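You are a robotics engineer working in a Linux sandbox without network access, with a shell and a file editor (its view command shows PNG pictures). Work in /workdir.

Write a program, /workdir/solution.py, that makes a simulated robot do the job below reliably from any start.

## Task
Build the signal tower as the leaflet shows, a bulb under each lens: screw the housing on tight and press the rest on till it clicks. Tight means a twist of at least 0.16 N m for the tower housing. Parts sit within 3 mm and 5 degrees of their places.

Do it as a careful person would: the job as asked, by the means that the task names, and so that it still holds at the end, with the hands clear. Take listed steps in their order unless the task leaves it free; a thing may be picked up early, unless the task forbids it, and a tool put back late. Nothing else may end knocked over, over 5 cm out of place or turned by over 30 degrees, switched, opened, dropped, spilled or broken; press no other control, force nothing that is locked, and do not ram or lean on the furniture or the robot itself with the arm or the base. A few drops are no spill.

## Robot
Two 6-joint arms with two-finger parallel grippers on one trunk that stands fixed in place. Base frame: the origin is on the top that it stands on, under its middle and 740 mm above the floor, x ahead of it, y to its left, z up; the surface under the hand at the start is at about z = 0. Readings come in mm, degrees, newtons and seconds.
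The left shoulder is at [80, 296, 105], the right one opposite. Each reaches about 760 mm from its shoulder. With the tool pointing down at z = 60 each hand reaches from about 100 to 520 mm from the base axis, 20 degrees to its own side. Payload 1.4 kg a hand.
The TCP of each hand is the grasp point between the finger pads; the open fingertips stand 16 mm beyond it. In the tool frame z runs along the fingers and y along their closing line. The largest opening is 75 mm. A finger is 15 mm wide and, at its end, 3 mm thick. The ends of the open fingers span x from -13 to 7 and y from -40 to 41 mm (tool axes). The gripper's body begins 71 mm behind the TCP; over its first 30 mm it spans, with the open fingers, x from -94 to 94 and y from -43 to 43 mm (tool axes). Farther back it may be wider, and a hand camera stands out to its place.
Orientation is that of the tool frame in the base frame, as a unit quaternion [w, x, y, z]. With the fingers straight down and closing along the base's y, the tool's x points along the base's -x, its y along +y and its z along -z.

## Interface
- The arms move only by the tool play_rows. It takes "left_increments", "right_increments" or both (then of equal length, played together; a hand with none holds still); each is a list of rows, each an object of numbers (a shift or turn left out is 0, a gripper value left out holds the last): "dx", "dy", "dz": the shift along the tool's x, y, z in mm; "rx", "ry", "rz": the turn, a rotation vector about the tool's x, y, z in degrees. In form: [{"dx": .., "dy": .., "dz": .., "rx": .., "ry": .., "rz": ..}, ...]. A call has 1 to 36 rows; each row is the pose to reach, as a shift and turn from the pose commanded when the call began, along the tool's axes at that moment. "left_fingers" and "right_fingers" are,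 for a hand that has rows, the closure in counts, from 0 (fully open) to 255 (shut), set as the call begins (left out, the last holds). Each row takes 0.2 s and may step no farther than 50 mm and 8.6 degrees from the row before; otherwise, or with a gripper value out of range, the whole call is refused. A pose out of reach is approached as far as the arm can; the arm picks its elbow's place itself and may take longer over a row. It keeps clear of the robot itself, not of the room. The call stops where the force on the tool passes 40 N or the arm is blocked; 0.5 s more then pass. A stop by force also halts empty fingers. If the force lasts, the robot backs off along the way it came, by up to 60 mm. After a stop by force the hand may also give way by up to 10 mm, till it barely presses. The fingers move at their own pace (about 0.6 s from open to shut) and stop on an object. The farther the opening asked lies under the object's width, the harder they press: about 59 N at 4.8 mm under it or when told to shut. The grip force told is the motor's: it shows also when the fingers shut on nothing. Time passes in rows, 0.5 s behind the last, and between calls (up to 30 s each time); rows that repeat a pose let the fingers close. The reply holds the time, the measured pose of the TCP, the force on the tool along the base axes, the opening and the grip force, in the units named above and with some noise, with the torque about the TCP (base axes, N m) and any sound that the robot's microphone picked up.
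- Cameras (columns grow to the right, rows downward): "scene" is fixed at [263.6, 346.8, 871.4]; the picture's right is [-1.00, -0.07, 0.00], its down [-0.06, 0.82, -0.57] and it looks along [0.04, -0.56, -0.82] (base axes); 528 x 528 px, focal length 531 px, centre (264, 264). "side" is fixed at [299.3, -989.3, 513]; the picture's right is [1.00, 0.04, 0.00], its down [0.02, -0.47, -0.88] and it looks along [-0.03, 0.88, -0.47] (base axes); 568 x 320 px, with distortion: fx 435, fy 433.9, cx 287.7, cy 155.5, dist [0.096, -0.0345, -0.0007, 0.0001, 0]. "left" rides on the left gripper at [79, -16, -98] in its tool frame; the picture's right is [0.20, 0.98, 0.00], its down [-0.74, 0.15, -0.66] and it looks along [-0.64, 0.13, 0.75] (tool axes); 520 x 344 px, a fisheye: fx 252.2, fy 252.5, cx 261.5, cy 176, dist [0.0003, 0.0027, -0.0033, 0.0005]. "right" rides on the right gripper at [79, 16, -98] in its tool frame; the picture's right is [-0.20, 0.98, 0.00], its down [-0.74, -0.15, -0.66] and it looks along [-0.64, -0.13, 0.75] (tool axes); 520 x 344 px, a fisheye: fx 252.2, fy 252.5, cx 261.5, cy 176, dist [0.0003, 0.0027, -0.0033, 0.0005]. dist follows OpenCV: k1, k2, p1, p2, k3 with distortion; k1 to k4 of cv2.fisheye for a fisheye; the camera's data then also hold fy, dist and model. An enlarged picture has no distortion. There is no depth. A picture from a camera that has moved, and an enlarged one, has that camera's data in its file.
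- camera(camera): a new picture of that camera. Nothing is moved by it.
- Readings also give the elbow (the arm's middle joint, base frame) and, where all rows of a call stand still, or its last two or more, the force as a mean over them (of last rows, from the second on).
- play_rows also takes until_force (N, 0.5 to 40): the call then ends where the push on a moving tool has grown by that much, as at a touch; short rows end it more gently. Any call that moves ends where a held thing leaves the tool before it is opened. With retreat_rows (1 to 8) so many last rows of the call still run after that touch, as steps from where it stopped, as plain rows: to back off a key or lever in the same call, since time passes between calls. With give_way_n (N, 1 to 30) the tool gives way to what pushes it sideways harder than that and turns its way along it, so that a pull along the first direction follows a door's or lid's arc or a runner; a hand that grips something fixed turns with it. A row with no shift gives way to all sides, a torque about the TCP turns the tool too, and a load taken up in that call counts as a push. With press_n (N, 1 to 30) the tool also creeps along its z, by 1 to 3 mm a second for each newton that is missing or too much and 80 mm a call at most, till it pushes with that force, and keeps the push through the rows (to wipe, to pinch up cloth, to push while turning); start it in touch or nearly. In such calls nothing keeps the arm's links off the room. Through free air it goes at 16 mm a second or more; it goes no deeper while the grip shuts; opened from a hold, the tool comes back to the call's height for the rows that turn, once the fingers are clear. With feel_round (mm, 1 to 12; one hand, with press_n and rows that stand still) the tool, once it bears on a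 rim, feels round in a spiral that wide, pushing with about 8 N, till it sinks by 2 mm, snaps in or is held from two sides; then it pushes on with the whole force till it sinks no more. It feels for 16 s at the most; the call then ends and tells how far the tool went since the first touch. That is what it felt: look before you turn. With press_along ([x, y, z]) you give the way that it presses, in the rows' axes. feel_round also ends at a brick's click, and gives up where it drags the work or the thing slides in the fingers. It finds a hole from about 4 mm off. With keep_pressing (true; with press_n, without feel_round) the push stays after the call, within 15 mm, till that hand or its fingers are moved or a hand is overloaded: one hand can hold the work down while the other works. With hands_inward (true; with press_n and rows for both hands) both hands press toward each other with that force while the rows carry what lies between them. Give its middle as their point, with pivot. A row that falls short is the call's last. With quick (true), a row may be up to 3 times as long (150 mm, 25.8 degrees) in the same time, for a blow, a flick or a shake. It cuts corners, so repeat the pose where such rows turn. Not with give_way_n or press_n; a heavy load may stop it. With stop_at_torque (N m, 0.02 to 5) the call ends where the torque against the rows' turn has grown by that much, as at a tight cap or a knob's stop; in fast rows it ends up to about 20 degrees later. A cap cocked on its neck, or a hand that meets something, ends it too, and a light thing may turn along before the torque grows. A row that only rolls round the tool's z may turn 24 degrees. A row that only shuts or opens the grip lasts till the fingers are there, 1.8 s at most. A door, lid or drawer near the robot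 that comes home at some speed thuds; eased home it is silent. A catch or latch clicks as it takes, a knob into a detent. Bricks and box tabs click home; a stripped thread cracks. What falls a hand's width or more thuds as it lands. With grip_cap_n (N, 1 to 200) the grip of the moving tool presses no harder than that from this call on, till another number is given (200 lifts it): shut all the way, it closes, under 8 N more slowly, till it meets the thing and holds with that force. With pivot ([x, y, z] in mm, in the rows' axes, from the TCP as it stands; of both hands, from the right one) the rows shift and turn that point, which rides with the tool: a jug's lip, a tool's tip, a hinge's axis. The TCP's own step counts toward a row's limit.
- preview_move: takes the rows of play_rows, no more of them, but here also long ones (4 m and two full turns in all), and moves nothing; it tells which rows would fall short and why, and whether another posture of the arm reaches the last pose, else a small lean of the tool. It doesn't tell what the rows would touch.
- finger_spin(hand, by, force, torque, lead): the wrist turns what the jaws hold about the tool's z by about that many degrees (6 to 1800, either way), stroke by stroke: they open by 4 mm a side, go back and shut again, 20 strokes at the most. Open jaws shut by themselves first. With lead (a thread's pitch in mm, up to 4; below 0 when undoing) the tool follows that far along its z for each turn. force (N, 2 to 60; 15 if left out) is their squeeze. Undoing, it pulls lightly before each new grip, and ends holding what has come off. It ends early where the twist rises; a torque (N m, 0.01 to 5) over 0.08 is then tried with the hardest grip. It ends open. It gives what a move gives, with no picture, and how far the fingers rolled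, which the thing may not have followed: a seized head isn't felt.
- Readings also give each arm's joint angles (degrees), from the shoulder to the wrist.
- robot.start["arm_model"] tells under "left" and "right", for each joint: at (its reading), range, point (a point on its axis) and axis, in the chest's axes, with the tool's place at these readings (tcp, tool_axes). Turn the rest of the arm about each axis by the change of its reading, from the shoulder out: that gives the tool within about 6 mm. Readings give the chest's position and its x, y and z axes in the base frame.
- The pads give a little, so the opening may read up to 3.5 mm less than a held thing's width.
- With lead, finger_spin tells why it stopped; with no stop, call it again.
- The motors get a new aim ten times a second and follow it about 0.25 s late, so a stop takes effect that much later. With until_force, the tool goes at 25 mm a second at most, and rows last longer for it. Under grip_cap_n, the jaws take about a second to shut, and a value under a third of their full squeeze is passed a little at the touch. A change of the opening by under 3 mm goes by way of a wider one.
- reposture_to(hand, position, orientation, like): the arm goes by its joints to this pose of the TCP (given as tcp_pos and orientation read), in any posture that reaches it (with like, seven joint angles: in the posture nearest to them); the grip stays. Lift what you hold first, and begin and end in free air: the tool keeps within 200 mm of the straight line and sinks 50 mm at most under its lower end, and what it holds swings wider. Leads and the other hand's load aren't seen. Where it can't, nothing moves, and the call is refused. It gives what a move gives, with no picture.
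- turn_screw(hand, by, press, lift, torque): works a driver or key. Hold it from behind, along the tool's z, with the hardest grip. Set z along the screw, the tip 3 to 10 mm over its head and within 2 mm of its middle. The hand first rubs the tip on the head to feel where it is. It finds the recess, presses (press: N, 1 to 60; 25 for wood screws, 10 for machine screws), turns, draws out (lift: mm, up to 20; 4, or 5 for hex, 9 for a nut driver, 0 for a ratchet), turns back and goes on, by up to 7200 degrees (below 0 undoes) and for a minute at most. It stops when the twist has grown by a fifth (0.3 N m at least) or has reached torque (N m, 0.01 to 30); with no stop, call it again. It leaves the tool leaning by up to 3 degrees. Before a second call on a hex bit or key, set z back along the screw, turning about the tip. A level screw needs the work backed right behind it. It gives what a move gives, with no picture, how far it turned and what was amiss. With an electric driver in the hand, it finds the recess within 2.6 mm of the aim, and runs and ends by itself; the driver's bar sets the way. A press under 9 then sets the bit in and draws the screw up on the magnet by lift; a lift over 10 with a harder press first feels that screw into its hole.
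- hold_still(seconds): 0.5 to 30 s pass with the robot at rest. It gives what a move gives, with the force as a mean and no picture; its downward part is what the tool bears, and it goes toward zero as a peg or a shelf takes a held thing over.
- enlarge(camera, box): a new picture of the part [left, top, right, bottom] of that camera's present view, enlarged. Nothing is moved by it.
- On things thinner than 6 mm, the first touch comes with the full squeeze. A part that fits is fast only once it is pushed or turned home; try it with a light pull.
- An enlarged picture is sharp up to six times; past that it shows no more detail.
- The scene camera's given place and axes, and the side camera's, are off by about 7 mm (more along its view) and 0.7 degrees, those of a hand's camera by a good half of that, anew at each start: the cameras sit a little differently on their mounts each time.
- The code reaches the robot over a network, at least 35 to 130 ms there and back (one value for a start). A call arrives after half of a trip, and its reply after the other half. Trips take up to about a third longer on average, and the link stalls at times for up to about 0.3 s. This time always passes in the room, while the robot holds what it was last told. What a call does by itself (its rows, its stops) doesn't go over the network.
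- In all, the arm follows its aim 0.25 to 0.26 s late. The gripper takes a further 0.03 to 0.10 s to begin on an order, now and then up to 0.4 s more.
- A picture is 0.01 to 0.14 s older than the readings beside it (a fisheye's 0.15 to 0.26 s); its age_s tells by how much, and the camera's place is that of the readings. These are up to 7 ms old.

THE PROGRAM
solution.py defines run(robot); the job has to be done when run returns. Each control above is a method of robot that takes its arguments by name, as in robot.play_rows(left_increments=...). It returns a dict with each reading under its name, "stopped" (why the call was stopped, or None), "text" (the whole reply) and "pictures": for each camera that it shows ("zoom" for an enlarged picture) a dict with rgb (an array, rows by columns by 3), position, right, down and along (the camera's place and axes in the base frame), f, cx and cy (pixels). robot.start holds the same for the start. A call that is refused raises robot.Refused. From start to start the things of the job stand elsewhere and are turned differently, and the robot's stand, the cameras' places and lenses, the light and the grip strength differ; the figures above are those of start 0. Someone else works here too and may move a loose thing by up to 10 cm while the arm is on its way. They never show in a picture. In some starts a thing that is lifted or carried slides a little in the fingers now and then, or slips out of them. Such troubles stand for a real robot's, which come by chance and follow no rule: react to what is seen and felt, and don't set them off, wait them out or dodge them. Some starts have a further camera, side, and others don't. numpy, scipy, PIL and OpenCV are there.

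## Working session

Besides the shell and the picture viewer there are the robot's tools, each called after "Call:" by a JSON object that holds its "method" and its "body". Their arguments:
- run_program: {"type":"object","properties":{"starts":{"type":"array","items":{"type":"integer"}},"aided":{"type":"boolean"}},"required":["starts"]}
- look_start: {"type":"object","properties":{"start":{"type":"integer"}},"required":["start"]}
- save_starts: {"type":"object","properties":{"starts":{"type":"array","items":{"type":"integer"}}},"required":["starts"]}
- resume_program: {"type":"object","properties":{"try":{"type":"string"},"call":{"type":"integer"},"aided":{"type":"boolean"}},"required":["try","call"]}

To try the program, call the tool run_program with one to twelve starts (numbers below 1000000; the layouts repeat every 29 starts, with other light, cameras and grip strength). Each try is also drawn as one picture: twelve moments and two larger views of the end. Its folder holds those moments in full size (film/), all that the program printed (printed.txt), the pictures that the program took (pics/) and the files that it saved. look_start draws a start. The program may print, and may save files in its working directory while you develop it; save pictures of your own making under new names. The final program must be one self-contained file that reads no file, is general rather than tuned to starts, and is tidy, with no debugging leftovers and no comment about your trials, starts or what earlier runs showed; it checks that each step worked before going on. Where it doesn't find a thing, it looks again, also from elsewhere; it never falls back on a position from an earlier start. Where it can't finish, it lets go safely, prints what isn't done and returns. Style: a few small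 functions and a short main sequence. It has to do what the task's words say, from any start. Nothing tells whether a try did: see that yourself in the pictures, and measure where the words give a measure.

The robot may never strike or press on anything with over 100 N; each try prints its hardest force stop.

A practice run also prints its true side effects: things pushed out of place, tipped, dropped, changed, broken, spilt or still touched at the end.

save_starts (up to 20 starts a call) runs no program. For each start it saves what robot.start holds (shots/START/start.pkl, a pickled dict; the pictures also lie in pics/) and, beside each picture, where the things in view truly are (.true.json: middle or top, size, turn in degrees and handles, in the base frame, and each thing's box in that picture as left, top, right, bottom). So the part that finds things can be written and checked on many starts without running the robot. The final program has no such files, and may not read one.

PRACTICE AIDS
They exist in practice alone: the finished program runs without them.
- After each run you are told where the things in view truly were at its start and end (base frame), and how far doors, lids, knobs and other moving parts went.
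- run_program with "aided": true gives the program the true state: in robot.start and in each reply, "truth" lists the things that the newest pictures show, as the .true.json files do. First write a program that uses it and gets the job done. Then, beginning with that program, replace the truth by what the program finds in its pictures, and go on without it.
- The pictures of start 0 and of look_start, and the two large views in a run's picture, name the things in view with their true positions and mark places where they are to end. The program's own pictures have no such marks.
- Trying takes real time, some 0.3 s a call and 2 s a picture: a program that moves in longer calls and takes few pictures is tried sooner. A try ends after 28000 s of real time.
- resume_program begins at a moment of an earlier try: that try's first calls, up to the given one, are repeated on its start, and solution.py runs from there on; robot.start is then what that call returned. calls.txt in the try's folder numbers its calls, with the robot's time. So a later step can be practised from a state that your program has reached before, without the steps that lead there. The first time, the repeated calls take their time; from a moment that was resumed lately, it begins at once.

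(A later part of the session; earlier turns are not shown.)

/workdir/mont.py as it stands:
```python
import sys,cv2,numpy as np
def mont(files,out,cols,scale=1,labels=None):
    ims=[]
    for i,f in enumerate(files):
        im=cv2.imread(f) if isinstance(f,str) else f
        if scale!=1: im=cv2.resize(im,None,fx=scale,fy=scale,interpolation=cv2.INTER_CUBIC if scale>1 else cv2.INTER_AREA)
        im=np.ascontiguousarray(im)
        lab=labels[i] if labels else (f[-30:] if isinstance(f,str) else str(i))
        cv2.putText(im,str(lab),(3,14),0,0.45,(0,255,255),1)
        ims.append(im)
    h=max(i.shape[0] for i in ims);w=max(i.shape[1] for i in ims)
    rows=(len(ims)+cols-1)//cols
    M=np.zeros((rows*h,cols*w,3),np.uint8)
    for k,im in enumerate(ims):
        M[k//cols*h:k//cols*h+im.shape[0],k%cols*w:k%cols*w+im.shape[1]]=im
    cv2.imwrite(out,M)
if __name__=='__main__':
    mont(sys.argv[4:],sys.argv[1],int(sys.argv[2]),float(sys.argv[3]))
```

```bash
cd /workdir; cat src/e_cell.py src/f_task.py
```

```text
# ---------------------------------------------------------------- the work place

class Cell:
    """What is known of the work place: parts, leaflet, and the calibration of arms and cameras."""

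    def __init__(self, robot):
        self.robot, self.reply = robot, robot.start
        self.whole = {name: View(name, picture) for name, picture in robot.start["pictures"].items()}
        self.spreads = {name: ARM_SPREAD if name in MOUNT else FIXED_SPREAD for name in self.whole}
        self.errors = {name: 0 * spread for name, spread in self.spreads.items()}
        self.arms = [Arm(self, hand) for hand in SHOULDER]
        self.tcp_seen = {}
        self.sightings = {name: [] for name in self.whole}
        self.loose, self.tower = [], []
        self.leaflet = self.wall = self.cluttered = None
        self.rack, self.heard = [], ""
        self.screwed = 0.                       # degrees that the housing has been turned
        self.focus = np.array([350., 0, 0])     # where a search begins

    def call(self, control, **options):
        """Use a control, and note what is heard."""
        try:
            reply = getattr(self.robot, control)(**options)
        except self.robot.Refused as refusal:
            raise Trouble(f"{control} was refused: {refusal}") from refusal
        self.heard += "".join(line for line in reply["text"].splitlines() if line.startswith("heard"))
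        return reply

    def act(self, control, **options):
        """Make a move, and tell why it stopped."""
        self.reply = self.call(control, **options)
        return self.reply["stopped"]

    def posts(self, without=None, tower=None):
        """What stands on the table, as upright posts: x, y, radius, height."""
        posts = [(*part.middle[:2], part.radius + part.height / 5 * part.fallen, part.middle[2] + part.depth)
                 for part in self.loose if part is not without]
        for part in self.tower if tower is None else tower:
            posts += [(*part.foot[:2], r, part.foot[2] + z) for r, z in part.outline[1::2]]
        return posts + [(x, y, 12, 10) for x, y, _ in self.rack]

    def neighbours(self, part):
        """The other loose parts near enough to hide some of this one."""
        return [p for p in self.loose if 25 * (p.kind == part.kind) <= np.hypot(*(p.foot - part.foot)[:2]) < 150]

    def map_ground(self, views):
        """Tell the bare grey table from the blue rack and from what lies beyond the table's edge."""
        places = (grid(660, 15) + [380, 0, 5]).reshape(-1, 3)
        count, hue = 1e-6, 0
        for view in views:
            pixels = view.correct(self.errors[view.name]).project(places)
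            colours = view.colours(pixels)
            seen = view.inside(pixels) & (colours.max(1) > np.log(65))
            count, hue = count + seen, hue + seen[:, None] * (colours - colours.mean(1, keepdims=True))
        hue = hue / count[:, None]
        hue -= np.median(hue[count > 2], 0)
        self.cluttered = places[(count < 1) | (np.linalg.norm(hue, axis=1) > .15)]
        blue = places[hue @ HUES["blue"] > .45]
        self.rack = [place for place in blue if all(np.linalg.norm(place - p.foot) > 38 for p in self.loose)]

    def missing(self):
        return Counter(["base", *ORDER]) - Counter(part.kind for part in self.loose + self.tower)

    def place_leaflet(self, views):
        score, pose = find_leaflet([view.correct(self.errors[view.name]) for view in views])
        print("leaflet", score, pose)
        if score > 4.5:
            self.leaflet, self.wall = pose, find_wall(views, pose)
            print("wall", self.wall)

    def look(self, name, point=None, span=None):
        """A new picture, enlarged to the span (mm) round the point if one is given."""
        if point is None:
            self.whole[name] = View(name, self.call("camera", camera=name)["pictures"][name])
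            return self.whole[name].correct(self.errors[name])
        whole = self.aimed(name)
        half = np.clip(span * whole.scale(point), whole.size[0] / 12, whole.size.min() / 2)
        middle = np.clip(whole.project(point), half, whole.size - half)
        reply = self.call("enlarge", camera=name, box=[*map(float, middle - half), *map(float, middle + half)])
        return View(name, reply["pictures"]["zoom"]).correct(self.errors[name])

    def aimed(self, name):
        """The camera's whole view as it stands now; its picture may be old."""
        view = copy(self.whole[name])
        for arm in self.arms:
            if arm.hand == name:
                tcp, R = arm.read_pose()
                view.told = tcp + R @ MOUNT[name][0], R @ MOUNT[name][1]
        return view.correct(self.errors[name])

    def hidden(self, point, eye):
        """Whether the robot, the leaflet or the tower stands between the eye and the point."""
        ray = np.linspace(point, eye, 80)
        if any(part.holds(ray).any() for part in self.tower[1:]):
            return True
        if self.leaflet is not None:
            normals, offsets = leaflet_faces(self.leaflet)
            if np.any((ray @ normals.T - offsets).max(-1) < -5):
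                return True
        for arm in self.arms:
            middles, radii = arm.balls(arm.q(), FULL_OPENING)
            inside = np.linalg.norm(ray[:, None] - middles, axis=-1) < radii * .7
            if np.any(inside & ~inside[-1]):
                return True
        return min(np.hypot(*(point[:2] - at[:2])) for at in (STAND[0], *SHOULDER.values())) < 55

    def detect(self, view, middle=(350, 0, 0), span=850):
        """The upright parts that the view shows on the table, within the span of the middle."""
        places = (grid(span, span / 40) + middle).reshape(-1, 3)
        places = places[view.inside(view.project(places + 15 * UP)) & (np.abs(places[:, 0] - 380) < 500)]
        places = places[view.focal[0] > .4 * np.linalg.norm(places - view.eye, axis=1)]
        if not len(places):
            return []
        area = (places.min(0) + places.max(0)) / 2, np.ptp(places, axis=0).max() / 2 + 50
        found = []
        fitting = [part for shape in SHAPES if shape != "housing" for part in candidates(view, shape, *area)]
        for part in sorted(fitting, key=lambda part: -part.score):
            part.kind = kind_of(view, part)
            if part.kind and not any(map(part.overlaps, found)) and not self.hidden(part.foot + part.height * UP, view.eye):
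                found.append(part)
        return found

    def suspects(self, view, kind, places):
        """What may be a part of this kind at these places, however it lies, and is not in the map; the likeliest first."""
        places = [place for place in places if gaps_to(self.posts(), place + 10 * UP).min() > -2 or place[2] > 0]
        found = [any_pose(view, kind, place, self.tower) for place in places if not self.hidden(place + 25 * UP, view.eye)]
        found = [part for part in found if part.score > .52 and has_colour(view, part)]
        return sorted((part for part in found if not any(map(part.overlaps, self.loose))), key=lambda part: -part.score)

    def note(self, view, seen, spot, height=0.):
        """Keep a sighting of a fitted part that stands at this height over the spot."""
        distance, scale = np.linalg.norm(seen.middle - view.eye), view.scale(seen.middle)
        blur = (.3 + .5 / scale) / (2 * seen.radius)
        spread = np.r_[[np.hypot(.6 / scale, .4 + distance / 500)] * 2, np.hypot(blur * distance, .8)]
        weights = frame_about(unit(seen.middle - view.eye) @ view.axes, np.array([1., 0, 0])) / spread
        self.sightings[view.name].append((*view.told, (seen.middle - view.eye) @ view.axes, weights, seen.axis @ view.axes,
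                                          1 / (.015 + 2 * blur), height + seen.height / 2, spot))

    def calibrate(self):
        """Find the errors of arms and cameras, and the parts' places, that best explain all sightings."""
        spots = list({id(s[-1]): s[-1] for sightings in self.sightings.values() for s in sightings}.values())
        tables = {name: [*map(np.array, list(zip(*sightings))[:-1]), [spots.index(s[-1]) for s in sightings]]
                  for name, sightings in self.sightings.items() if sightings}
        cuts = np.cumsum([len(spread) for spread in self.spreads.values()])

        def unpack(x):
            *pieces, places = np.split(x, cuts)
            errors = {name: piece * spread for piece, (name, spread) in zip(pieces, self.spreads.items())}
            return errors, np.c_[places.reshape(-1, 2), np.zeros(len(spots))]

        def misses(x):
            errors, places = unpack(x)
            out = [x[:cuts[-1]]]
            for hand, tcp in self.tcp_seen.items():
                expected = (-MOUNT[hand][0] @ MOUNT[hand][1] - errors[hand][:3]) @ rotation(errors[hand][3:6])
                out.append((expected - tcp) / [.3, .3, .8])
            for name, (place, axes, local, weights, axis, firmness, height, index) in tables.items():
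                eye, axes = true_camera(name, errors[name], place, axes)
                offsets = (places[index] + height[:, None] * UP - eye)[:, None] @ axes - local[:, None]
                miss = np.c_[(offsets @ weights)[:, 0], np.cross(axes[:, 2], axis) * firmness[:, None]]
                out.append((miss / (1 + dot(miss, miss)[:, None] / 25) ** .35).ravel())
            return np.concatenate(out)

        first = [self.errors[name] / spread for name, spread in self.spreads.items()] + [spot.foot[:2] for spot in spots]
        self.errors, places = unpack(least_squares(misses, np.concatenate(first), ftol=1e-4, max_nfev=25).x)
        for spot, place in zip(spots, places):
            spot.foot = place
        for part in self.tower[1:]:
            part.foot[:2] = self.tower[0].foot[:2]

    def revise(self, view, seen):
        """Calibrate, and give the parts seen in the view their places by the new calibration."""
        eye, axes = view.eye, view.axes
        self.calibrate()
        view.correct(self.errors[view.name])
        return [part.moved(view.eye - eye, view.axes @ axes.T, eye) for part in seen]

    def learn(self, view, found):
        """Enter the found parts in the map, and calibrate by those that it already holds."""
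        new = []
        practised = len({id(s[-1]) for s in self.sightings[view.name]}) > 2
        for part in found:
            seen = fit(view, [part], lean=3)[0][0]
            if not self.match(view, seen, part, 28 if practised else 0 if part.kind == "bulb" else 90):
                new.append(seen)
        for seen in self.revise(view, new):
            ray = seen.middle - view.eye
            part = Part(seen.kind, (view.eye + ray * (seen.height / 2 - view.eye[2]) / ray[2]) * [1, 1, 0], UP, seen.score)
            if not self.match(view, seen, part, 22) and part.score > .68 and not any(map(part.overlaps, self.tower)):
                if all(p.score < part.score for p in self.loose if p.overlaps(part)):
                    self.loose = [p for p in self.loose if not p.overlaps(part)] + [part]
                    self.note(view, seen, part)

    def match(self, view, seen, part, gate):
        """Count the sighting for the nearest known part of its kind, if that lies within the gate."""
        known = [(np.linalg.norm(p.foot - part.foot), p) for p in self.loose + self.tower[:1] if p.kind == part.kind]
        distance, spot = min(known, key=lambda k: k[0], default=(np.inf, None))
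        if distance < gate:
            spot.score = max(spot.score, part.score)
            self.note(view, seen, spot)
        return distance < gate

    def first_sight(self, view):
        """Before it is calibrated a wrist may sag by some degrees: take the sag that shows the parts best."""
        def trial(sag):
            return self.detect(view.correct(self.errors[view.name] + np.radians(sag) * np.eye(len(ARM_SPREAD))[9]))
        sag, found = max(((sag, trial(sag)) for sag in (0, -3, 3, -6, 6)), key=lambda t: sum(p.score ** 4 for p in t[1]))
        view.correct(self.errors[view.name] + np.radians(sag) * np.eye(len(ARM_SPREAD))[9])
        return found

    def study(self, view, *area):
        unpractised = view.name in MOUNT and len(self.sightings[view.name]) < 2
        self.learn(view, self.first_sight(view) if unpractised else self.detect(view, *area))

# ---------------------------------------------------------------- looking round

def lookouts(arm, pans, radius=200, height=150, tilt=0.):
    """The hand camera's views from those postures of a sweep round the arm's first axis that are free."""
    for pan in pans:
        q = arm.posture(pan, radius, height, tilt)
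        if arm.leeway(q) > 0 and arm.clearance(q, FULL_OPENING, arm.cell.posts()) > 15:
            with suppress(NoWay):
                arm.travel(q, opening=FULL_OPENING)
                yield arm.cell.look(arm.hand)


def comb(cell, name):
    """A camera's view in enlarged pieces."""
    whole = cell.aimed(name)
    places = (grid(800, 50) + [350, 0, 10]).reshape(-1, 3)
    reach = np.min([np.linalg.norm(places - shoulder, axis=1) for shoulder in SHOULDER.values()], 0)
    places = places[whole.inside(whole.project(places)) & (places[:, 0] > -10) & (reach < 820)]
    places = places[np.linalg.norm(places - whole.eye, axis=1) < 4 * whole.focal[0]]
    places = np.array([place for place in places if not cell.hidden(place, whole.eye)])
    while len(places) > 3:
        neighbours = (np.linalg.norm(places[:, None] - places, axis=-1) < 150).sum(1)
        best = np.argmax(neighbours * np.exp(-np.linalg.norm(places - cell.focus, axis=1) / 200))
        view = cell.look(name, places[best], 170)
        yield view
        covered = np.all(np.abs(view.project(places) / view.size - .5) < .43, 1)
        places = places[~covered & (np.arange(len(places)) != best)]


def outlooks(cell):
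    """Ever more views of the table, from near and far, with each hand and with the fixed cameras."""
    arms = sorted(cell.arms, key=lambda arm: np.linalg.norm(SHOULDER[arm.hand] - cell.focus))
    for closely, lookout in ((False, ()), (True, ()), (True, (400, 200, .45))):
        for arm in arms:
            x, y, _ = cell.focus - SHOULDER[arm.hand]
            pans = np.arctan2(y, x) + np.radians([0, 40, -40, 80, -80][:5 if closely else 3 if arm is arms[0] else 1])
            arm.other.travel(arm.other.rest)
            for view in lookouts(arm, pans[np.abs(pans) < 1.9], *lookout):
                yield view
                yield from comb(cell, arm.hand) if closely else []
        for name in [name for name in cell.whole if name not in MOUNT and not closely]:
            yield from comb(cell, name)


def choose_rest(arm):
    """Let the arm rest as far outward as the room allows."""
    for pan in np.radians([50, 25]) * np.sign(SHOULDER[arm.hand][1]):
        q = arm.posture(pan, 200, 150, 0.)
        if arm.cell.leaflet is not None and arm.clearance(np.linspace(arm.rest, q, 8), FULL_OPENING, []).min() > 20:
            arm.rest = q
            return


def survey(cell):
    """Draw the arms back, calibrate them, and map the leaflet and the parts."""
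    firsts = dict(cell.whole)
    for arm in cell.arms:
        arm.travel(arm.rest)
    views = [cell.look(name) for name in sorted(cell.whole, key=lambda name: name in MOUNT)]
    cell.tcp_seen = {hand: find_tcp([firsts[hand], cell.whole[hand]]) for hand in MOUNT}
    for view in views:
        cell.study(view)
    cell.place_leaflet(views)
    for arm in cell.arms:
        for view in lookouts(arm, np.radians([-40, -80]) * np.sign(SHOULDER[arm.hand][1])):
            views.append(view)
            cell.study(view)
        arm.travel(arm.rest)
    cell.place_leaflet(views + [firsts[hand] for hand in MOUNT])
    for arm in cell.arms:
        choose_rest(arm)
    cell.focus = np.mean([cell.focus, *(part.foot for part in cell.loose)], 0)
    more = outlooks(cell)
    while cell.missing() and (view := next(more, None)):
        cell.study(view)
    if "base" in cell.missing():
        raise Trouble("the base was not found")
    cell.tower = [max((part for part in cell.loose if part.kind == "base"), key=lambda part: part.score)]
    cell.loose = [part for part in cell.loose if part.kind != "base"]
    cell.map_ground(views)
```

```bash
cd /workdir; cat src/g_plan.py src/h_steps.py
```

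```text
# ---------------------------------------------------------------- choosing grips

TIP = np.array([0., 0., 12.])       # the point between the fingertips that a part's axis runs through
GRIP_HEIGHT = {"cap": 7.5, "buzzer": 13}
SOCKET_DEPTH = 6.6
TOWER_TILTS = np.radians([0, 8, 15, 22, 28, 35])
TILTS = np.r_[np.radians([-30, -20, -10]), TOWER_TILTS, np.radians([42, 50])]
AZIMUTHS = np.radians(np.arange(0, 360, 10))


def gape(part):
    return min(2 * part.radius + 22, FULL_OPENING)


def grip_point(part):
    return part.foot + GRIP_HEIGHT.get(part.kind, 18) * part.axis + 2 * part.fallen * UP


def seat(tower, kind):
    """A part of this kind in its place on top of the tower."""
    top = [part for part in tower if part.kind != "bulb"][-1]
    return Part(kind, top.foot + top.axis * (top.height - SOCKET_DEPTH if kind == "bulb" else top.outline[2, 1] + .2), top.axis)


def headroom(part):
    """How far the hand rises to get its fingertips well over the part."""
    return part.middle[2] + part.depth - grip_point(part)[2] + 22


def steadiest(axis):
    """For a part held with this axis: the tool's tilt that puts it down steadily and most upright, and how well."""
    tilts = np.linspace(TILTS[0], TILTS[-1], 81)
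    leans = angle_between((tool_axes(0, tilts) @ axis[..., None, :, None])[..., 0], UP)
    faults = leans + 3 * np.abs((leans + 45) % 90 - 45)
    return tilts[faults.argmin(-1)], faults.min(-1)


def approaches(arm, part, tilt, posts):
    """For each azimuth: the merit of coming down on the part from there, and the tool's axes."""
    along = np.arctan2(part.axis[1], part.axis[0]) + np.array([0, np.pi])
    R = tool_axes(AZIMUTHS if abs(part.axis[2]) > .7 else along, tilt)
    q = arm.solve(grip_point(part) - R @ TIP + np.linspace(0, headroom(part), 3)[:, None, None] * UP, R)
    leeway = arm.leeway(q).min(0)
    merits, free = np.full(len(R), -np.inf), leeway > 0
    if free.any():
        gaps = arm.clearance(q[:, free], gape(part), posts, planning=True).min(0)
        sight_lines = np.linspace(grip_point(part) + R[free] @ (MOUNT[arm.hand][0] - TIP) + 15 * UP, part.middle, 10)
        costs = 40 / np.maximum(gaps, .01) + 15 / leeway[free] + 2 * q[0, free, 5] ** 2 + 8 * (tilt - .38) ** 2
        costs += 6 * np.any(gaps_to(posts, sight_lines) < 4, (0, 2)) + steadiest(part.axis @ R[free])[1] / 2
        costs += sum(20 * np.exp(-10 * dot(q[1, free] - bad, q[1, free] - bad)) for bad in arm.shunned)
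        merits[free] = np.where(gaps > 2.5, -costs, -np.inf)
    return merits, R


def grips(cell, part, posts, tilts=TILTS):
    """The ways to take a part, the best first: merit, arm and the tool's axes."""
    ways = []
    for arm in cell.arms:
        for merits, R in (approaches(arm, part, tilt, posts) for tilt in tilts):
            ways.append((merits.max(), arm, R[merits.argmax()]))
    return sorted((way for way in ways if way[0] > -np.inf), key=lambda way: -way[0])


def delivery(arm, axis, target, posts):
    """The best way to bring a part held with this axis to the target: its merit and the tool's axes."""
    tilt, fault = steadiest(axis)
    lying = fault > 85
    target = target.moved(lying * (target.radius + 2 - grip_point(target)[2]) * UP)
    merits, R = approaches(arm, target, tilt, posts)
    if lying:       # leave room for the grip that turns it on
        merits += approaches(arm, target, TILTS[0 if tool_axes(0, tilt)[0] @ axis > 0 else -1], posts)[0] / 3
    return merits.max(), R[merits.argmax()]


def best_grip(ways, part, target, posts):
    """Of these ways to take a part, the best to bring it to the target with, or None."""
    ways = [(merit + delivery(arm, part.axis @ R, target, posts)[0], arm, R) for merit, arm, R in ways]
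    return max((way for way in ways if way[0] > -np.inf), key=lambda way: way[0], default=None)


def grip_for_tower(cell, part, tower, without=None):
    """The best way to put a part straight on this tower, or None."""
    ways = [] if part.fallen else grips(cell, part, cell.posts(without or part, tower), TOWER_TILTS)
    return best_grip(ways, part, seat(tower, part.kind), cell.posts(without or part, []))


def free_spots(cell, part):
    """Places of bare table with room round them, the nearest and roomiest first."""
    spots = (grid(480, 30) + [330, 0, 0]).reshape(-1, 3)
    spots = spots[cKDTree(cell.cluttered).query(spots)[0] > part.radius + 20]
    spots = spots[np.linalg.norm(spots - cell.tower[0].foot, axis=1) > 135]
    posts = np.array([*cell.posts(part), *STAND, *FEET])
    room = (np.linalg.norm(spots[:, None, :2] - posts[:, :2], axis=-1) - posts[:, 2]).min(1) - part.radius
    order = np.argsort(np.linalg.norm(spots - part.foot, axis=1) - 4 * np.minimum(room, 60))
    return spots[order[room[order] > 22]]


def landing(cell, part, ways, tower):
    """Arm and tool's axes out of these ways, and a spot on the table from which the part can go on this tower."""
    plans = []
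    for spot in free_spots(cell, part) if ways else []:
        target = Part(part.kind, spot)
        way = best_grip(ways[:8], part, target, cell.posts(part))
        onward = way and grip_for_tower(cell, target, tower, part)
        if onward:
            plans.append((way[0] + onward[0] - len(plans) / 4, *way[1:], target))
        if len(plans) == (16 if part.fallen else 8):
            break
    if not plans:
        raise NoWay(f"the {part.kind} at {part.foot[:2].round()} cannot be brought within reach of the tower")
    return max(plans, key=lambda plan: plan[0])[1:]


def widest_stroke(cell):
    """The arm and the tool's axes for the widest free clockwise turn of the housing, up to half a turn."""
    strokes = []
    for arm in cell.arms:
        for tilt in TOWER_TILTS:
            merits, R = (np.concatenate([a, a])[::-1] for a in approaches(arm, cell.tower[1], tilt, cell.posts(tower=[])))
            for count in range(4, 20):
                worst = np.lib.stride_tricks.sliding_window_view(merits, count).min(1)
                strokes.append((worst.max() + 1.5 * count - 20 * tilt, arm, R[worst.argmax():][:count]))
    merit, arm, R = max(strokes, key=lambda stroke: stroke[0])
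    if merit == -np.inf:
        raise NoWay("there is no room to turn the housing")
    return arm, R


def in_turn(cell, kind):
    """The loose parts of a kind: a fallen one first, then those near the tower, before it grows in their way."""
    parts = sorted((part for part in cell.loose if part.kind == kind), key=lambda part: -part.score)
    wanted = ORDER[len(cell.tower) - 1:].count(kind)
    return sorted(parts[:wanted], key=lambda part: (not part.fallen, np.linalg.norm(part.foot - cell.tower[0].foot)))

# ---------------------------------------------------------------- handling the parts

def fair_score(part):
    return .45 if part.kind == "bulb" else .54


def sight(cell, arm, part, span):
    """The hand camera's view, and the part as it shows within the span of where it should be, or None."""
    for _ in range(2):
        view = cell.look(arm.hand, part.middle, 60)
        (seen,), score = locate(view, [part], span, 3, cell.neighbours(part) + cell.tower[part.kind == "base":])
        print("  sight", part.kind, seen.foot - part.foot, round(score, 2), kind_of(view, seen))
        if score > fair_score(part):
            return view, seen
        cell.act("hold_still", seconds=1)
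    return view, None


def measure(cell, arm, part):
    """The part as a close look shows it; one that stands on the table also serves to calibrate."""
    view, seen = sight(cell, arm, part, 15)
    if not seen:
        cell.loose = [p for p in cell.loose if p is not part]
        raise Trouble(f"the {part.kind} is not where it was")
    if seen.axis[2] > .99 and abs(part.foot[2]) < 2.5:
        cell.note(view, seen, part)
        seen, = cell.revise(view, [seen])
    return seen.settled()


def hover(arm, part, R, opening):
    arm.other.travel(arm.other.rest)
    arm.travel(arm.solve(grip_point(part) - R @ TIP + headroom(part) * UP, R), opening=opening)


def examine(cell, kind, place, choice=0):
    """Look closely at a place, and enter the part in the map if it is there; tells whether it was."""
    above = Part(kind, place + 20 * UP)
    for _, arm, R in grips(cell, above, cell.posts())[choice:][:1]:
        before = {arm: arm.q(), arm.other: arm.other.q()}
        with suppress(NoWay):
            hover(arm, above, R, FULL_OPENING)
            view = cell.look(arm.hand, place + 15 * UP, 65)
            found = cell.suspects(view, kind, [place] + blobs(view, kind, place, 35 * (place[2] == 0))[:2])
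            print("  examine", kind, place, [(p.middle, p.axis, p.score) for p in found[:1]])
            if found and found[0].score > fair_score(found[0]) + .07:
                cell.loose.append(found[0] if place[2] else resting(kind, found[0].middle * [1, 1, 0], found[0].axis))
                return True
        for arm in before:
            arm.travel(before[arm])
    return False


def search(cell, kind):
    """Find a part that was moved or has fallen, be it on top of the tower."""
    if np.hypot(*(cell.focus - cell.tower[0].foot)[:2]) < 45 and examine(cell, kind, seat(cell.tower, kind).foot + 3 * UP):
        return
    tried = []
    for count, view in enumerate(outlooks(cell)):
        found = [part for part in cell.detect(view) if part.kind == kind and not any(map(part.overlaps, cell.loose))]
        found = found or cell.suspects(view, kind, blobs(view, kind, cell.focus, min(200 + 20 * count, 400))[:10])[:2]
        print("  search", view.name, [(p.middle.round(), round(p.score, 2)) for p in found])
        for place in [part.middle * [1, 1, 0] for part in found]:
            tries = sum(np.linalg.norm(place - old) < 25 for old in tried)
            tried.append(place)
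            if tries < 2 and examine(cell, kind, place, 3 * tries):
                return
    raise NoWay(f"a {kind} was not found")


def descend(arm, part, R):
    """Bring the open fingers down on either side of the part."""
    arm.move(grip_point(part) - R @ TIP + (headroom(part) - 6) * UP, R, 3)
    arm.move(grip_point(part) - R @ TIP, R, 2, 10)


def fetch(cell, arm, part, R):
    """Take a part with the tool's axes as given."""
    hover(arm, part, R, gape(part))
    cell.focus = part.middle * [1, 1, 0]
    seen = measure(cell, arm, part)
    descend(arm, seen.moved(8 * UP), R)
    seen = (sight(cell, arm, seen, 7)[1] or seen).settled()
    arm.move(grip_point(seen) - R @ TIP, R, 1.5, 10)
    arm.play([{}] * 3, opening=0)
    arm.hold(seen.pointing(unit(seen.axis - R[:, 1] * (seen.axis @ R[:, 1]))))
    cell.loose.remove(part)
    cell.heard = ""
    check_grip(arm)
    arm.rise(headroom(seen))
    inspect_load(arm, cell.look(arm.hand, arm.load().middle, 55))


def check_grip(arm):
    if not arm.grips(arm.held):
        raise Trouble(f"the {arm.held.kind} is not in the fingers")


def inspect_load(arm, view, others=()):
    """Measure how the held part sits: it may have slid along the fingers or turned between them."""
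    check_grip(arm)
    tcp, R = arm.pose()
    (part,), score = locate(view, [arm.load()], 8, 2, others)
    for angle in np.radians([-10, 10, -20, 20]) if score < fair_score(part) + .04 else []:
        (trial,), merit = locate(view, [arm.load().moved(0, rotation(angle * R[:, 1]), tcp + R @ TIP)], 8, 4, others)
        if merit - .06 > score:
            part, score = trial, merit - .06
    if score > fair_score(part) - .06:
        arm.hold(part)
    print("  held", arm.held.foot, arm.held.axis, round(score, 2), arm.reading("opening"))


def let_go(arm):
    """Open the fingers and lift them clear of the part."""
    part, arm.held = arm.load(), None
    arm.play([{}] * 3, opening=gape(part))
    arm.rise(headroom(part))


def held_over(arm, place, R):
    """The TCP at which, with these axes, the held part just touches this place."""
    part = arm.held.moved(0, R)
    return place + part.depth * UP - part.middle


def carry(arm, target, height, posts):
    """Bring the held part this high above its target."""
    merit, R = delivery(arm, arm.held.axis, target, posts)
    if merit == -np.inf:
        raise NoWay(f"the {arm.hand} hand cannot bring the {target.kind} there")
    arm.travel(arm.solve(held_over(arm, target.foot + height * UP, R), R))


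def set_down(cell, arm, target):
    """Put the held part on the table, as near to upright as the hand can."""
    carry(arm, target, 25, cell.posts())
    inspect_load(arm, cell.look(arm.hand, arm.load().middle, 55))
    x, y, _ = arm.pose()[1][:, 1]
    R = tool_axes(np.arctan2(-x, y), steadiest(arm.held.axis)[0])
    arm.shift(held_over(arm, target.foot + 6 * UP, R), R)
    arm.press(3)
    part = arm.load()
    axis = unit(part.axis * ([0, 0, 1] if abs(part.axis[2]) > .7 else [1, 1, 0]))
    cell.loose.append(resting(part.kind, part.middle * [1, 1, 0], axis))
    let_go(arm)


def ferry(cell, part, tower):
    """Move a part to a spot from which it can go on this tower, and turn a fallen one toward upright."""
    arm, R, target = landing(cell, part, grips(cell, part, cell.posts(part)), tower)
    print("ferry", part.kind, part.foot, part.axis, target.foot, arm.hand, np.degrees(steadiest(R[2])[0]).round(), np.degrees(steadiest(part.axis @ R)[0]).round())
    fetch(cell, arm, part, R)
    set_down(cell, arm, target)


def take(cell, kind):
    """Get a part of this kind into a hand that can put it on the tower."""
    for least_merit in (-16, -20, -25, -30, -np.inf):
        if kind in cell.missing():
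            search(cell, kind)
        parts = in_turn(cell, kind)
        for part in [] if parts[0].fallen else parts:
            way = grip_for_tower(cell, part, cell.tower)
            if way and way[0] > least_merit:
                print("take", kind, part.foot, way[1].hand, np.degrees(steadiest(way[2][2])[0]).round(), round(way[0], 1))
                fetch(cell, way[1], part, way[2])
                return way[1]
        try:
            ferry(cell, parts[0], cell.tower)
        except NoWay:       # a doubtful find that no hand can get is looked for anew
            cell.loose = [part for part in cell.loose if part is not parts[0] or part.score > .74]
            if any(arm.held for arm in cell.arms):
                raise
    raise NoWay(f"no hand can bring the {kind} to the tower")


# ---------------------------------------------------------------- building the tower

def upright_at(arm, foot):
    """The tool's pose that brings the held part upright to this place."""
    (tcp, R), part = arm.pose(), arm.load()
    turn = rotation(np.cross(part.axis, UP))
    return foot + turn @ (tcp - part.foot), turn @ R


def see_seat(cell, arm, span=5, learn=False):
    """Measure the held part and the top of the tower in one picture; gives the held part's seat as seen."""
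    top = cell.tower[-2:]
    view = cell.look(arm.hand, (arm.load().middle + top[-1].middle) / 2, 65)
    inspect_load(arm, view, top)
    seen, score = locate(view, top, span, 1, [arm.load(), *cell.neighbours(top[0])])
    print("  tower", seen[-1].foot - top[-1].foot, seen[-1].axis, round(score, 2))
    if score < .36:
        raise Trouble("the top of the tower does not show")
    if learn:
        widest = max((-1, 0), key=lambda i: top[i].radius)
        cell.note(view, seen[widest], cell.tower[0], top[widest].foot[2])
    return seat(seen, arm.held.kind)


def align(cell, arm, gap):
    """Steer the held part by sight until it hangs upright over its seat, this far above it."""
    for _ in range(4):
        goal = see_seat(cell, arm).foot + gap * UP
        miss = goal - arm.load().foot
        print("  miss", miss, round(angle_between(arm.load().axis, UP), 1))
        if np.hypot(*miss[:2]) < 1.2 and abs(miss[2]) < 3 and angle_between(arm.load().axis, UP) < 2.5:
            return
        arm.shift(*upright_at(arm, goal), 8)


def bring_to_tower(cell, arm):
    """Bring the held part to just above where it begins to engage."""
    target = seat(cell.tower, arm.held.kind)
    top = cell.tower[-1].foot[2] + cell.tower[-1].height - target.foot[2]
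    carry(arm, target, top + 15, cell.posts(tower=[]))
    target = see_seat(cell, arm, 11, learn=True)
    if np.hypot(*(target.foot - arm.load().foot)[:2]) > 3:
        arm.shift(*upright_at(arm, target.foot + (top + 12) * UP))
    gap = 16 if target.kind == "housing" else 11
    arm.shift(*upright_at(arm, target.foot + gap * UP), 10)
    cell.calibrate()
    align(cell, arm, gap)


def press_home(cell, arm):
    """Press the held part down till it clicks, or the housing till it rests on its thread; tells whether it did."""
    for options in ({"force": 8, "rows": 12}, {"force": 15, "feel_round": 4}):
        arm.press(**options)
        miss = arm.load().foot - seat(cell.tower, arm.held.kind).foot
        print("  pressed", cell.heard, arm.reading("force"), miss)
        miss = -see_seat(cell, arm).foot + arm.load().foot
        print("  snapped" if "snap" in cell.heard else "  stuck", arm.held.kind, miss, len(cell.robot.log) - 1)
        if "snap" in cell.heard or arm.held.kind == "housing" and miss[2] < 8:
            return True
    return False


def add(cell, kind):
    """Put the next part on the tower."""
    arm = take(cell, kind)
    for _ in range(2):
        bring_to_tower(cell, arm)
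        if press_home(cell, arm):
            cell.tower.append(seat(cell.tower, kind))
            return let_go(arm)
        arm.rise(20)
    raise Trouble(f"the {kind} did not go home")


def turn_housing(arm, stroke):
    """One stroke there and back; tells whether the twist rose to tight, and after how many degrees."""
    arm.play([{}] * 3, opening=0)
    check_grip(arm)
    before, tight = arm.pose()[1], False
    try:
        arm.follow(np.vstack([arm.q(), stroke[1:]]), stop_at_torque=.25, press_n=3)
    except Trouble as stop:
        tight = "torque grew" in str(stop)
    turn = angle_between(before[:, 1], arm.pose()[1][:, 1])
    print("  stroke", round(turn), tight, arm.reading("ft_torque"), arm.reading("force"), arm.load().foot)
    arm.play([{}] * 3, opening=2 * arm.held.radius + 14)
    arm.follow(np.vstack([arm.q(), stroke[min(int(turn / 10), len(stroke) - 1)::-1]]))
    return tight, turn


def tighten(cell):
    """Screw the housing down till it stops by its twist, and does so again at once."""
    base, housing = cell.tower
    arm, R = widest_stroke(cell)
    print("tighten", arm.hand, len(R), angle_between(R[0, :, 2], -UP))
    hover(arm, housing, R[0], gape(housing))
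    housing = seat([measure(cell, arm, base)], "housing")
    descend(arm, housing.moved(2 * UP), R[0])
    arm.hold(housing)
    stroke, stops = arm.solve(grip_point(housing) + 2 * UP - R @ TIP, R), 0
    for _ in range(150 // (len(R) - 1) + 3):
        tight, turn = turn_housing(arm, stroke)
        cell.screwed += turn
        stops = tight * (1 + stops * (turn < 20))
        if stops == 2:
            break
    let_go(arm)
    if stops < 2 or cell.screwed < 360:
        raise Trouble("the housing did not run down its thread and get tight")


def clear_site(cell):
    """Move aside the parts that the growing tower would block."""
    tower, waiting = cell.tower[:1], {kind: in_turn(cell, kind) for kind in ORDER}
    for kind in ORDER:
        part = waiting[kind].pop(0) if waiting[kind] else None
        if part and len(tower) > 1 and np.linalg.norm(part.foot - tower[0].foot) < 180:
            if all(way[0] < -12 for way in grips(cell, part, cell.posts(part, tower))):
                ferry(cell, part, tower)
        tower = tower + [seat(tower, kind)]


def recover(cell):
    """After trouble: rise clear, and stand a part that is still held on the table."""
    for arm in cell.arms:
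        if arm.held and not (arm.grips(arm.held) and arm.held.kind in cell.missing()):
            cell.focus, arm.held = arm.load().middle * [1, 1, 0], None
        if np.abs(arm.q() - arm.rest).max() > .1:
            arm.shunned.append(arm.q())
            if not arm.held and arm.reading("gripper_force") > 5:
                arm.play([{}] * 3, opening=min(arm.reading("opening") + 22, FULL_OPENING))
            if arm.pose()[0][2] < 65 or arm.clearance(arm.q(), arm.reading("opening"), cell.posts()) < 5:
                with suppress(Trouble):
                    arm.rise(45)
        if arm.held:
            set_down(cell, arm, landing(cell, arm.load(), [(0, arm, arm.pose()[1])], cell.tower)[2])


def persist(cell, step, *arguments):
    """Do a step, and try it again after trouble."""
    failures = 0
    while failures < 8:
        try:
            if failures:
                recover(cell)
            return step(cell, *arguments)
        except Trouble as trouble:
            print(f"trouble: {trouble}")
            failures += 4 if isinstance(trouble, NoWay) else 1
    raise Trouble("it failed again and again")


def run(robot):
    cell = Cell(robot)
    try:
        persist(cell, survey)
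        persist(cell, clear_site)
        for kind in ORDER:
            persist(cell, add, kind)
            if kind == "housing":
                persist(cell, tighten)
        print("The tower is built.")
    except Trouble as trouble:
        print(f"Not done: {', '.join(ORDER[max(len(cell.tower) - 1, 0):])} ({trouble}).")
        with suppress(Trouble):
            recover(cell)
    for arm in cell.arms:
        with suppress(Trouble):
            arm.travel(arm.rest)
```

```bash
cd /workdir; cat dev/devrun.py dev/logwrap.py dev/lib.py dev/ed.py
```

```text
import sys,glob,os,pickle,time,traceback,copyreg
os.environ['OMP_NUM_THREADS']='1'
sys.path.insert(0,'/workdir/dev')
for f in sorted(glob.glob('/workdir/src/*.py')): exec(compile(open(f).read(),f,'exec'))
np.set_printoptions(precision=2,suppress=True,linewidth=170)
cv2.setNumThreads(1)
from logwrap import Log
SKIP=('left_','right_','chest','t:','left joints allow','right joints allow')
def extra(r): return [l for l in r['text'].split('\n') if l.strip() and not l.startswith(SKIP)]
def checkpoint(cell,label,base=0):
    r=cell.robot; cell.robot=None
    for v in cell.whole.values(): v.blurred={}
    pickle.dump(cell,open(f'cell_{label}.pkl','wb')); cell.robot=r
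    print('checkpoint',label,'call',base+len(r.log)-1)
def restore(robot,path):
    cell=pickle.load(open('/workdir/runs/'+path,'rb')); cell.robot=robot
    if 'left_tcp_pos' in robot.start: cell.reply=robot.start
    for p in cell.loose+cell.tower+[a.held for a in cell.arms if a.held]: p.__init__(p.kind,p.foot,p.axis,p.score)
    return cell
def show(cell,name='map'):
    print(name,' '.join(f"{p.kind[:4]}({p.foot[0]:.0f},{p.foot[1]:.0f}|{p.score:.2f})" for p in cell.tower+cell.loose))
_n=[0]
def overlay(view,parts,others=(),name=None,sc=1):
    im=cv2.resize(view.rgb[...,::-1],None,fx=sc,fy=sc,interpolation=cv2.INTER_CUBIC)
    _,uv,_=visible_edges(view,parts,others)
    for u in (uv+.5)*sc-.5:
        if np.abs(u).max()<5e3: cv2.circle(im,(int(u[0]*16),int(u[1]*16)),16,(255,0,255),-1,cv2.LINE_AA,4)
    if name: cv2.imwrite(name,im)
    return im
_locate=locate; ROBOT=[None]
def locate(view,parts,span,lean,others=()):
    r=_locate(view,parts,span,lean,others)
    if DRAW:
        _n[0]+=1; overlay(view,r[0],others,f'fit_{len(ROBOT[0].log)-1 if ROBOT[0] else 0:03}_{_n[0]:03}.jpg')
    return r
DRAW=True
_run=run; _add=add; _survey=survey
T0=time.time()
def survey(cell):
    _survey(cell); show(cell); print('survey time',round(time.time()-T0),'rack',len(cell.rack)); checkpoint(cell,'00')
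def add(cell,kind):
    print('==',kind,'t',round(time.time()-T0),'call',len(cell.robot.log)-1)
    _add(cell,kind); checkpoint(cell,f'{len(cell.tower)-1:02}')
_tighten=tighten
def tighten(cell):
    _tighten(cell); checkpoint(cell,'01t')
def run(robot):
    robot=ROBOT[0]=Log(robot); out=sys.stdout; sys.stdout=f=open('out.txt','w',buffering=1)
    try: _run(robot)
    finally:
        sys.stdout=out; f.close(); robot.save()
        L=open('out.txt').read().splitlines()
        print('\n'.join([l for l in L if l.startswith(('trouble','Not done','The tower'))][-6:]),f'[{time.time()-T0:.0f}s cpu {time.process_time():.0f}]')
import pickle
class Log:
    def __init__(s,robot):
        s.robot=robot; s.start=robot.start; s.Refused=robot.Refused; s.log=[]; s.f=open('log.pks','wb'); s.add(('start',{},robot.start))
    def add(s,x): s.log.append(None); pickle.dump(x,s.f); s.f.flush()
    def __getattr__(s,n):
        def f(**k):
            if len(s.log)>900: raise SystemError('call limit')
            try: r=getattr(s.robot,n)(**k)
            except s.robot.Refused as e:
                s.add((n,k,str(e))); raise
            s.add((n,k,r)); return r
        return f
    def save(s): s.f.close()
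def load(path):
    L=[]
    with open(path,'rb') as f:
        try:
            while True: L.append(pickle.load(f))
        except EOFError: return L
import glob,sys,pickle,json,time
sys.path.insert(0,'/workdir')
from mont import mont
for f in sorted(glob.glob('/workdir/src/*.py')): exec(compile(open(f).read(),f,'exec'))
np.set_printoptions(precision=2,suppress=True,linewidth=170)
def truth(s):
    d={}
    for f in glob.glob(f'/workdir/shots/{s%29}/pics/*.true.json'):
        for t in json.load(open(f))['things']: d[(t['name'],tuple(t['centre']))]=t
    return list(d.values())
def start(s): return pickle.load(open(f'/workdir/shots/{s}/start.pkl','rb'))
def true_leaflet(s):
    t=[t for t in truth(s) if t['name']=='leaflet'][0]; a=np.radians(t['yaw'])
    return np.r_[(np.array(t['centre'])-96.5*np.cross(UP,heading(a)))[:2],a]
from logwrap import load
import types
_m=types.ModuleType('devrun'); _m.__dict__.update(globals()); sys.modules['devrun']=_m
def cellof(run,label): return pickle.load(open(f'/workdir/runs/{run}/cell_{label}.pkl','rb'))
def logof(run): return load(f'/workdir/runs/{run}/log.pks')
def viewof(L,i,cell=None):
    n,k,r=L[i]; nm=k['camera']; v=View(nm,r['pictures'].get('zoom') or r['pictures'][nm])
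    return v.correct(cell.errors[nm]) if cell else v
def overlay(view,parts,others=(),name=None,sc=1):
    im=cv2.resize(view.rgb[...,::-1],None,fx=sc,fy=sc,interpolation=cv2.INTER_CUBIC)
    _,uv,_=visible_edges(view,parts,others)
    for u in (uv+.5)*sc-.5:
        if np.abs(u).max()<5e3: cv2.circle(im,(int(u[0]*16),int(u[1]*16)),16,(255,0,255),-1,cv2.LINE_AA,4)
    if name: cv2.imwrite(name,im)
    return im
def recs(pattern='*'):
    return [r for f in sorted(glob.glob(f'/workdir/dev/rec_{pattern}.pkl')) for r in pickle.load(open(f,'rb'))]
def rview(r): return View(r['hand'],r['picture']).correct(r['error'])
def rtruth(r,p):
    nm={'housing':'tower housing','bulb':'led bulb','cap':'tower cap','buzzer':'buzzer'}.get(p.kind,'lens')
    T=[t for t in r['truth'] or [] if t['name']==nm]
    return min(T,key=lambda t:np.linalg.norm(t['centre']-p.middle),default=None)
def crop(v,p,half=30,size=260,gain=True):
    c=v.project(p.middle); h=half*v.scale(p.middle); s=size/(2*h)
    im=cv2.warpAffine(v.rgb[...,::-1],np.array([[s,0,size/2-s*c[0]],[0,s,size/2-s*c[1]]]),(size,size),flags=cv2.INTER_CUBIC)
    return np.clip((im/np.percentile(im,98))**.7*255,0,255).astype(np.uint8) if gain else im
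def scatter(sets,title,size=420):
    im=np.full((size,size,3),255,np.uint8); A=np.vstack([np.c_[x,y] for x,y,c in sets]); lo,hi=A.min(0),A.max(0)
    for x,y,c in sets:
        for p in (np.c_[x,y]-lo)/(hi-lo+1e-9)*(size-60)+30: cv2.circle(im,(int(p[0]),size-int(p[1])),2,c,-1)
    cv2.putText(im,f'{title} x {lo[0]:.0f}..{hi[0]:.0f} y {lo[1]:.0f}..{hi[1]:.0f}',(4,14),0,.42,(0,0,0)); cv2.rectangle(im,(0,0),(size-1,size-1),(0,0,0)); return im
def sub(f,a,b):
    f='/workdir/src/'+f; s=open(f).read(); assert s.count(a)==1,(f,a,s.count(a)); open(f,'w').write(s.replace(a,b))
```

```bash
cd /workdir; grep -n -E "==|TRUE|TOPPLED|DROPPED|search|examine|trouble|ferry|Not done" runs/031_start24/out.txt | cut -c1-230 | head -90
```

```text
8:== housing t 202 call 14
39:DROPPED
40:TRUE {'name': 'led bulb', 'centre': [520.0, 344.0, 13.0], 'yaw': 56.0, 'tilt': 0}
41:TRUE {'name': 'led bulb', 'centre': [480.0, 337.0, 9.0], 'yaw': -24.0, 'tilt': 90}
42:TRUE {'name': 'tower cap', 'centre': [541.0, 274.0, 10.0], 'yaw': 154.0, 'tilt': 0}
43:== bulb t 382 call 76
44:  search left [(array([464., 341.,  14.]), np.float32(0.55)), (array([473., 447.,   6.]), np.float32(0.54))]
45:  examine bulb [464.08 340.53   0.  ] []
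46:  examine bulb [472.57 446.8    0.  ] []
47:  search left [(array([457., 347.,  16.]), np.float32(0.58))]
48:  examine bulb [457.42 346.63   0.  ] []
49:  search left [(array([463., 338.,  13.]), np.float32(0.57))]
50:  search right [(array([363., 170.,   6.]), np.float32(0.63)), (array([324., 182.,  14.]), np.float32(0.53))]
51:  examine bulb [362.93 170.31   0.  ] []
52:  examine bulb [324.25 182.27   0.  ] []
53:  search scene [(array([477., 349.,  13.]), np.float32(0.49))]
54:  search scene [(array([478., 352.,  13.]), np.float32(0.5))]
55:  search scene []
56:  search scene []
57:  search scene [(array([478., 349.,  13.]), np.float32(0.5))]
58:  search scene []
59:  search scene []
60:  search scene []
61:  search scene []
62:  search scene []
63:  search scene []
64:  search scene [(array([479., 351.,  13.]), np.float32(0.48))]
65:  search scene []
66:  search scene []
67:  search scene [(array([478., 339.,   8.]), np.float32(0.63))]
68:  search scene [(array([477., 350.,  13.]), np.float32(0.48))]
69:  search scene []
70:  search scene []
71:  search scene []
72:  search scene []
73:  search scene []
74:  search scene []
75:  search scene []
76:  search scene []
77:  search side [(array([400., 454.,   6.]), np.float32(0.55)), (array([463., 497.,   9.]), np.float32(0.52))]
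78:  examine bulb [399.91 454.12   0.  ] []
79:  examine bulb [462.55 497.12   0.  ] []
80:  search side [(array([478., 342.,  10.]), np.float32(0.57)), (array([365., 343.,  12.]), np.float32(0.54))]
81:  examine bulb [364.54 343.41   0.  ] []
82:  search side [(array([388., 309.,  13.]), np.float32(0.53))]
83:  examine bulb [388.16 309.08   0.  ] []
84:  search side []
85:  search side [(array([478., 342.,   9.]), np.float32(0.58)), (array([399., 453.,   6.]), np.float32(0.57))]
86:  examine bulb [398.75 453.24   0.  ] []
87:  search side [(array([478., 341.,   8.]), np.float32(0.61)), (array([466., 496.,   9.]), np.float32(0.53))]
88:  examine bulb [466.08 496.36   0.  ] []
89:  search side [(array([401., 455.,   4.]), np.float32(0.59))]
90:  search side [(array([479., 342.,  10.]), np.float32(0.63)), (array([417., 428.,   8.]), np.float32(0.55))]
91:  examine bulb [416.7 428.5   0. ] []
92:  search side [(array([477., 342.,   9.]), np.float32(0.58)), (array([394., 443.,  11.]), np.float32(0.54))]
93:  search side [(array([478., 342.,  10.]), np.float32(0.58)), (array([400., 453.,   5.]), np.float32(0.56))]
94:  search side [(array([479., 343.,  11.]), np.float32(0.56))]
95:  search left [(array([465., 342.,  13.]), np.float32(0.61))]
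96:  search left [(array([467., 341.,  13.]), np.float32(0.44))]
97:  search left [(array([465., 342.,  14.]), np.float32(0.6)), (array([320., 502.,   8.]), np.float32(0.58))]
98:  examine bulb [320.08 501.88   0.  ] []
99:  search left [(array([471., 443.,   9.]), np.float32(0.63)), (array([533., 467.,   9.]), np.float32(0.59))]
100:  examine bulb [470.73 443.32   0.  ] []
101:  examine bulb [532.57 467.01   0.  ] []
102:  search left [(array([470., 446.,  13.]), np.float32(0.54)), (array([534., 465.,   6.]), np.float32(0.53))]
103:  examine bulb [534.23 465.39   0.  ] []
104:  search left [(array([459., 346.,  14.]), np.float32(0.56))]
105:  search left [(array([558., 192.,   9.]), np.float32(0.63)), (array([459., 346.,  15.]), np.float32(0.55))]
106:  search left [(array([318., 492.,   7.]), np.float32(0.59))]
107:  examine bulb [318.03 491.9    0.  ] []
108:  search left []
109:  search left []
110:  search left [(array([357., 166.,   6.]), np.float32(0.63)), (array([330., 158.,  12.]), np.float32(0.58))]
111:  examine bulb [356.62 165.79   0.  ] []
112:  examine bulb [329.72 158.49   0.  ] []
113:  search left [(array([466., 339.,  13.]), np.float32(0.44))]
114:  search left [(array([466., 338.,  13.]), np.float32(0.44))]
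115:  search left [(array([497., 548.,   8.]), np.float32(0.58))]
116:  examine bulb [497.27 547.55   0.  ] []
117:  search left []
118:  search left [(array([493., 535.,   5.]), np.float32(0.55))]
119:  examine bulb [493.36 535.41   0.  ] []
120:  search left []
121:  search left []
122:  search left [(array([325., 485.,   8.]), np.float32(0.59))]
123:  search left [(array([343., 169.,   7.]), np.float32(0.66)), (array([346., 169.,   7.]), np.float32(0.58))]
124:  search left [(array([348., 169.,   8.]), np.float32(0.7)), (array([341., 169.,  12.]), np.float32(0.62))]
125:  search left []
126:  search left []
127:  search left [(array([354., 168.,   5.]), np.float32(0.72)), (array([345., 168.,   7.]), np.float32(0.68))]
```

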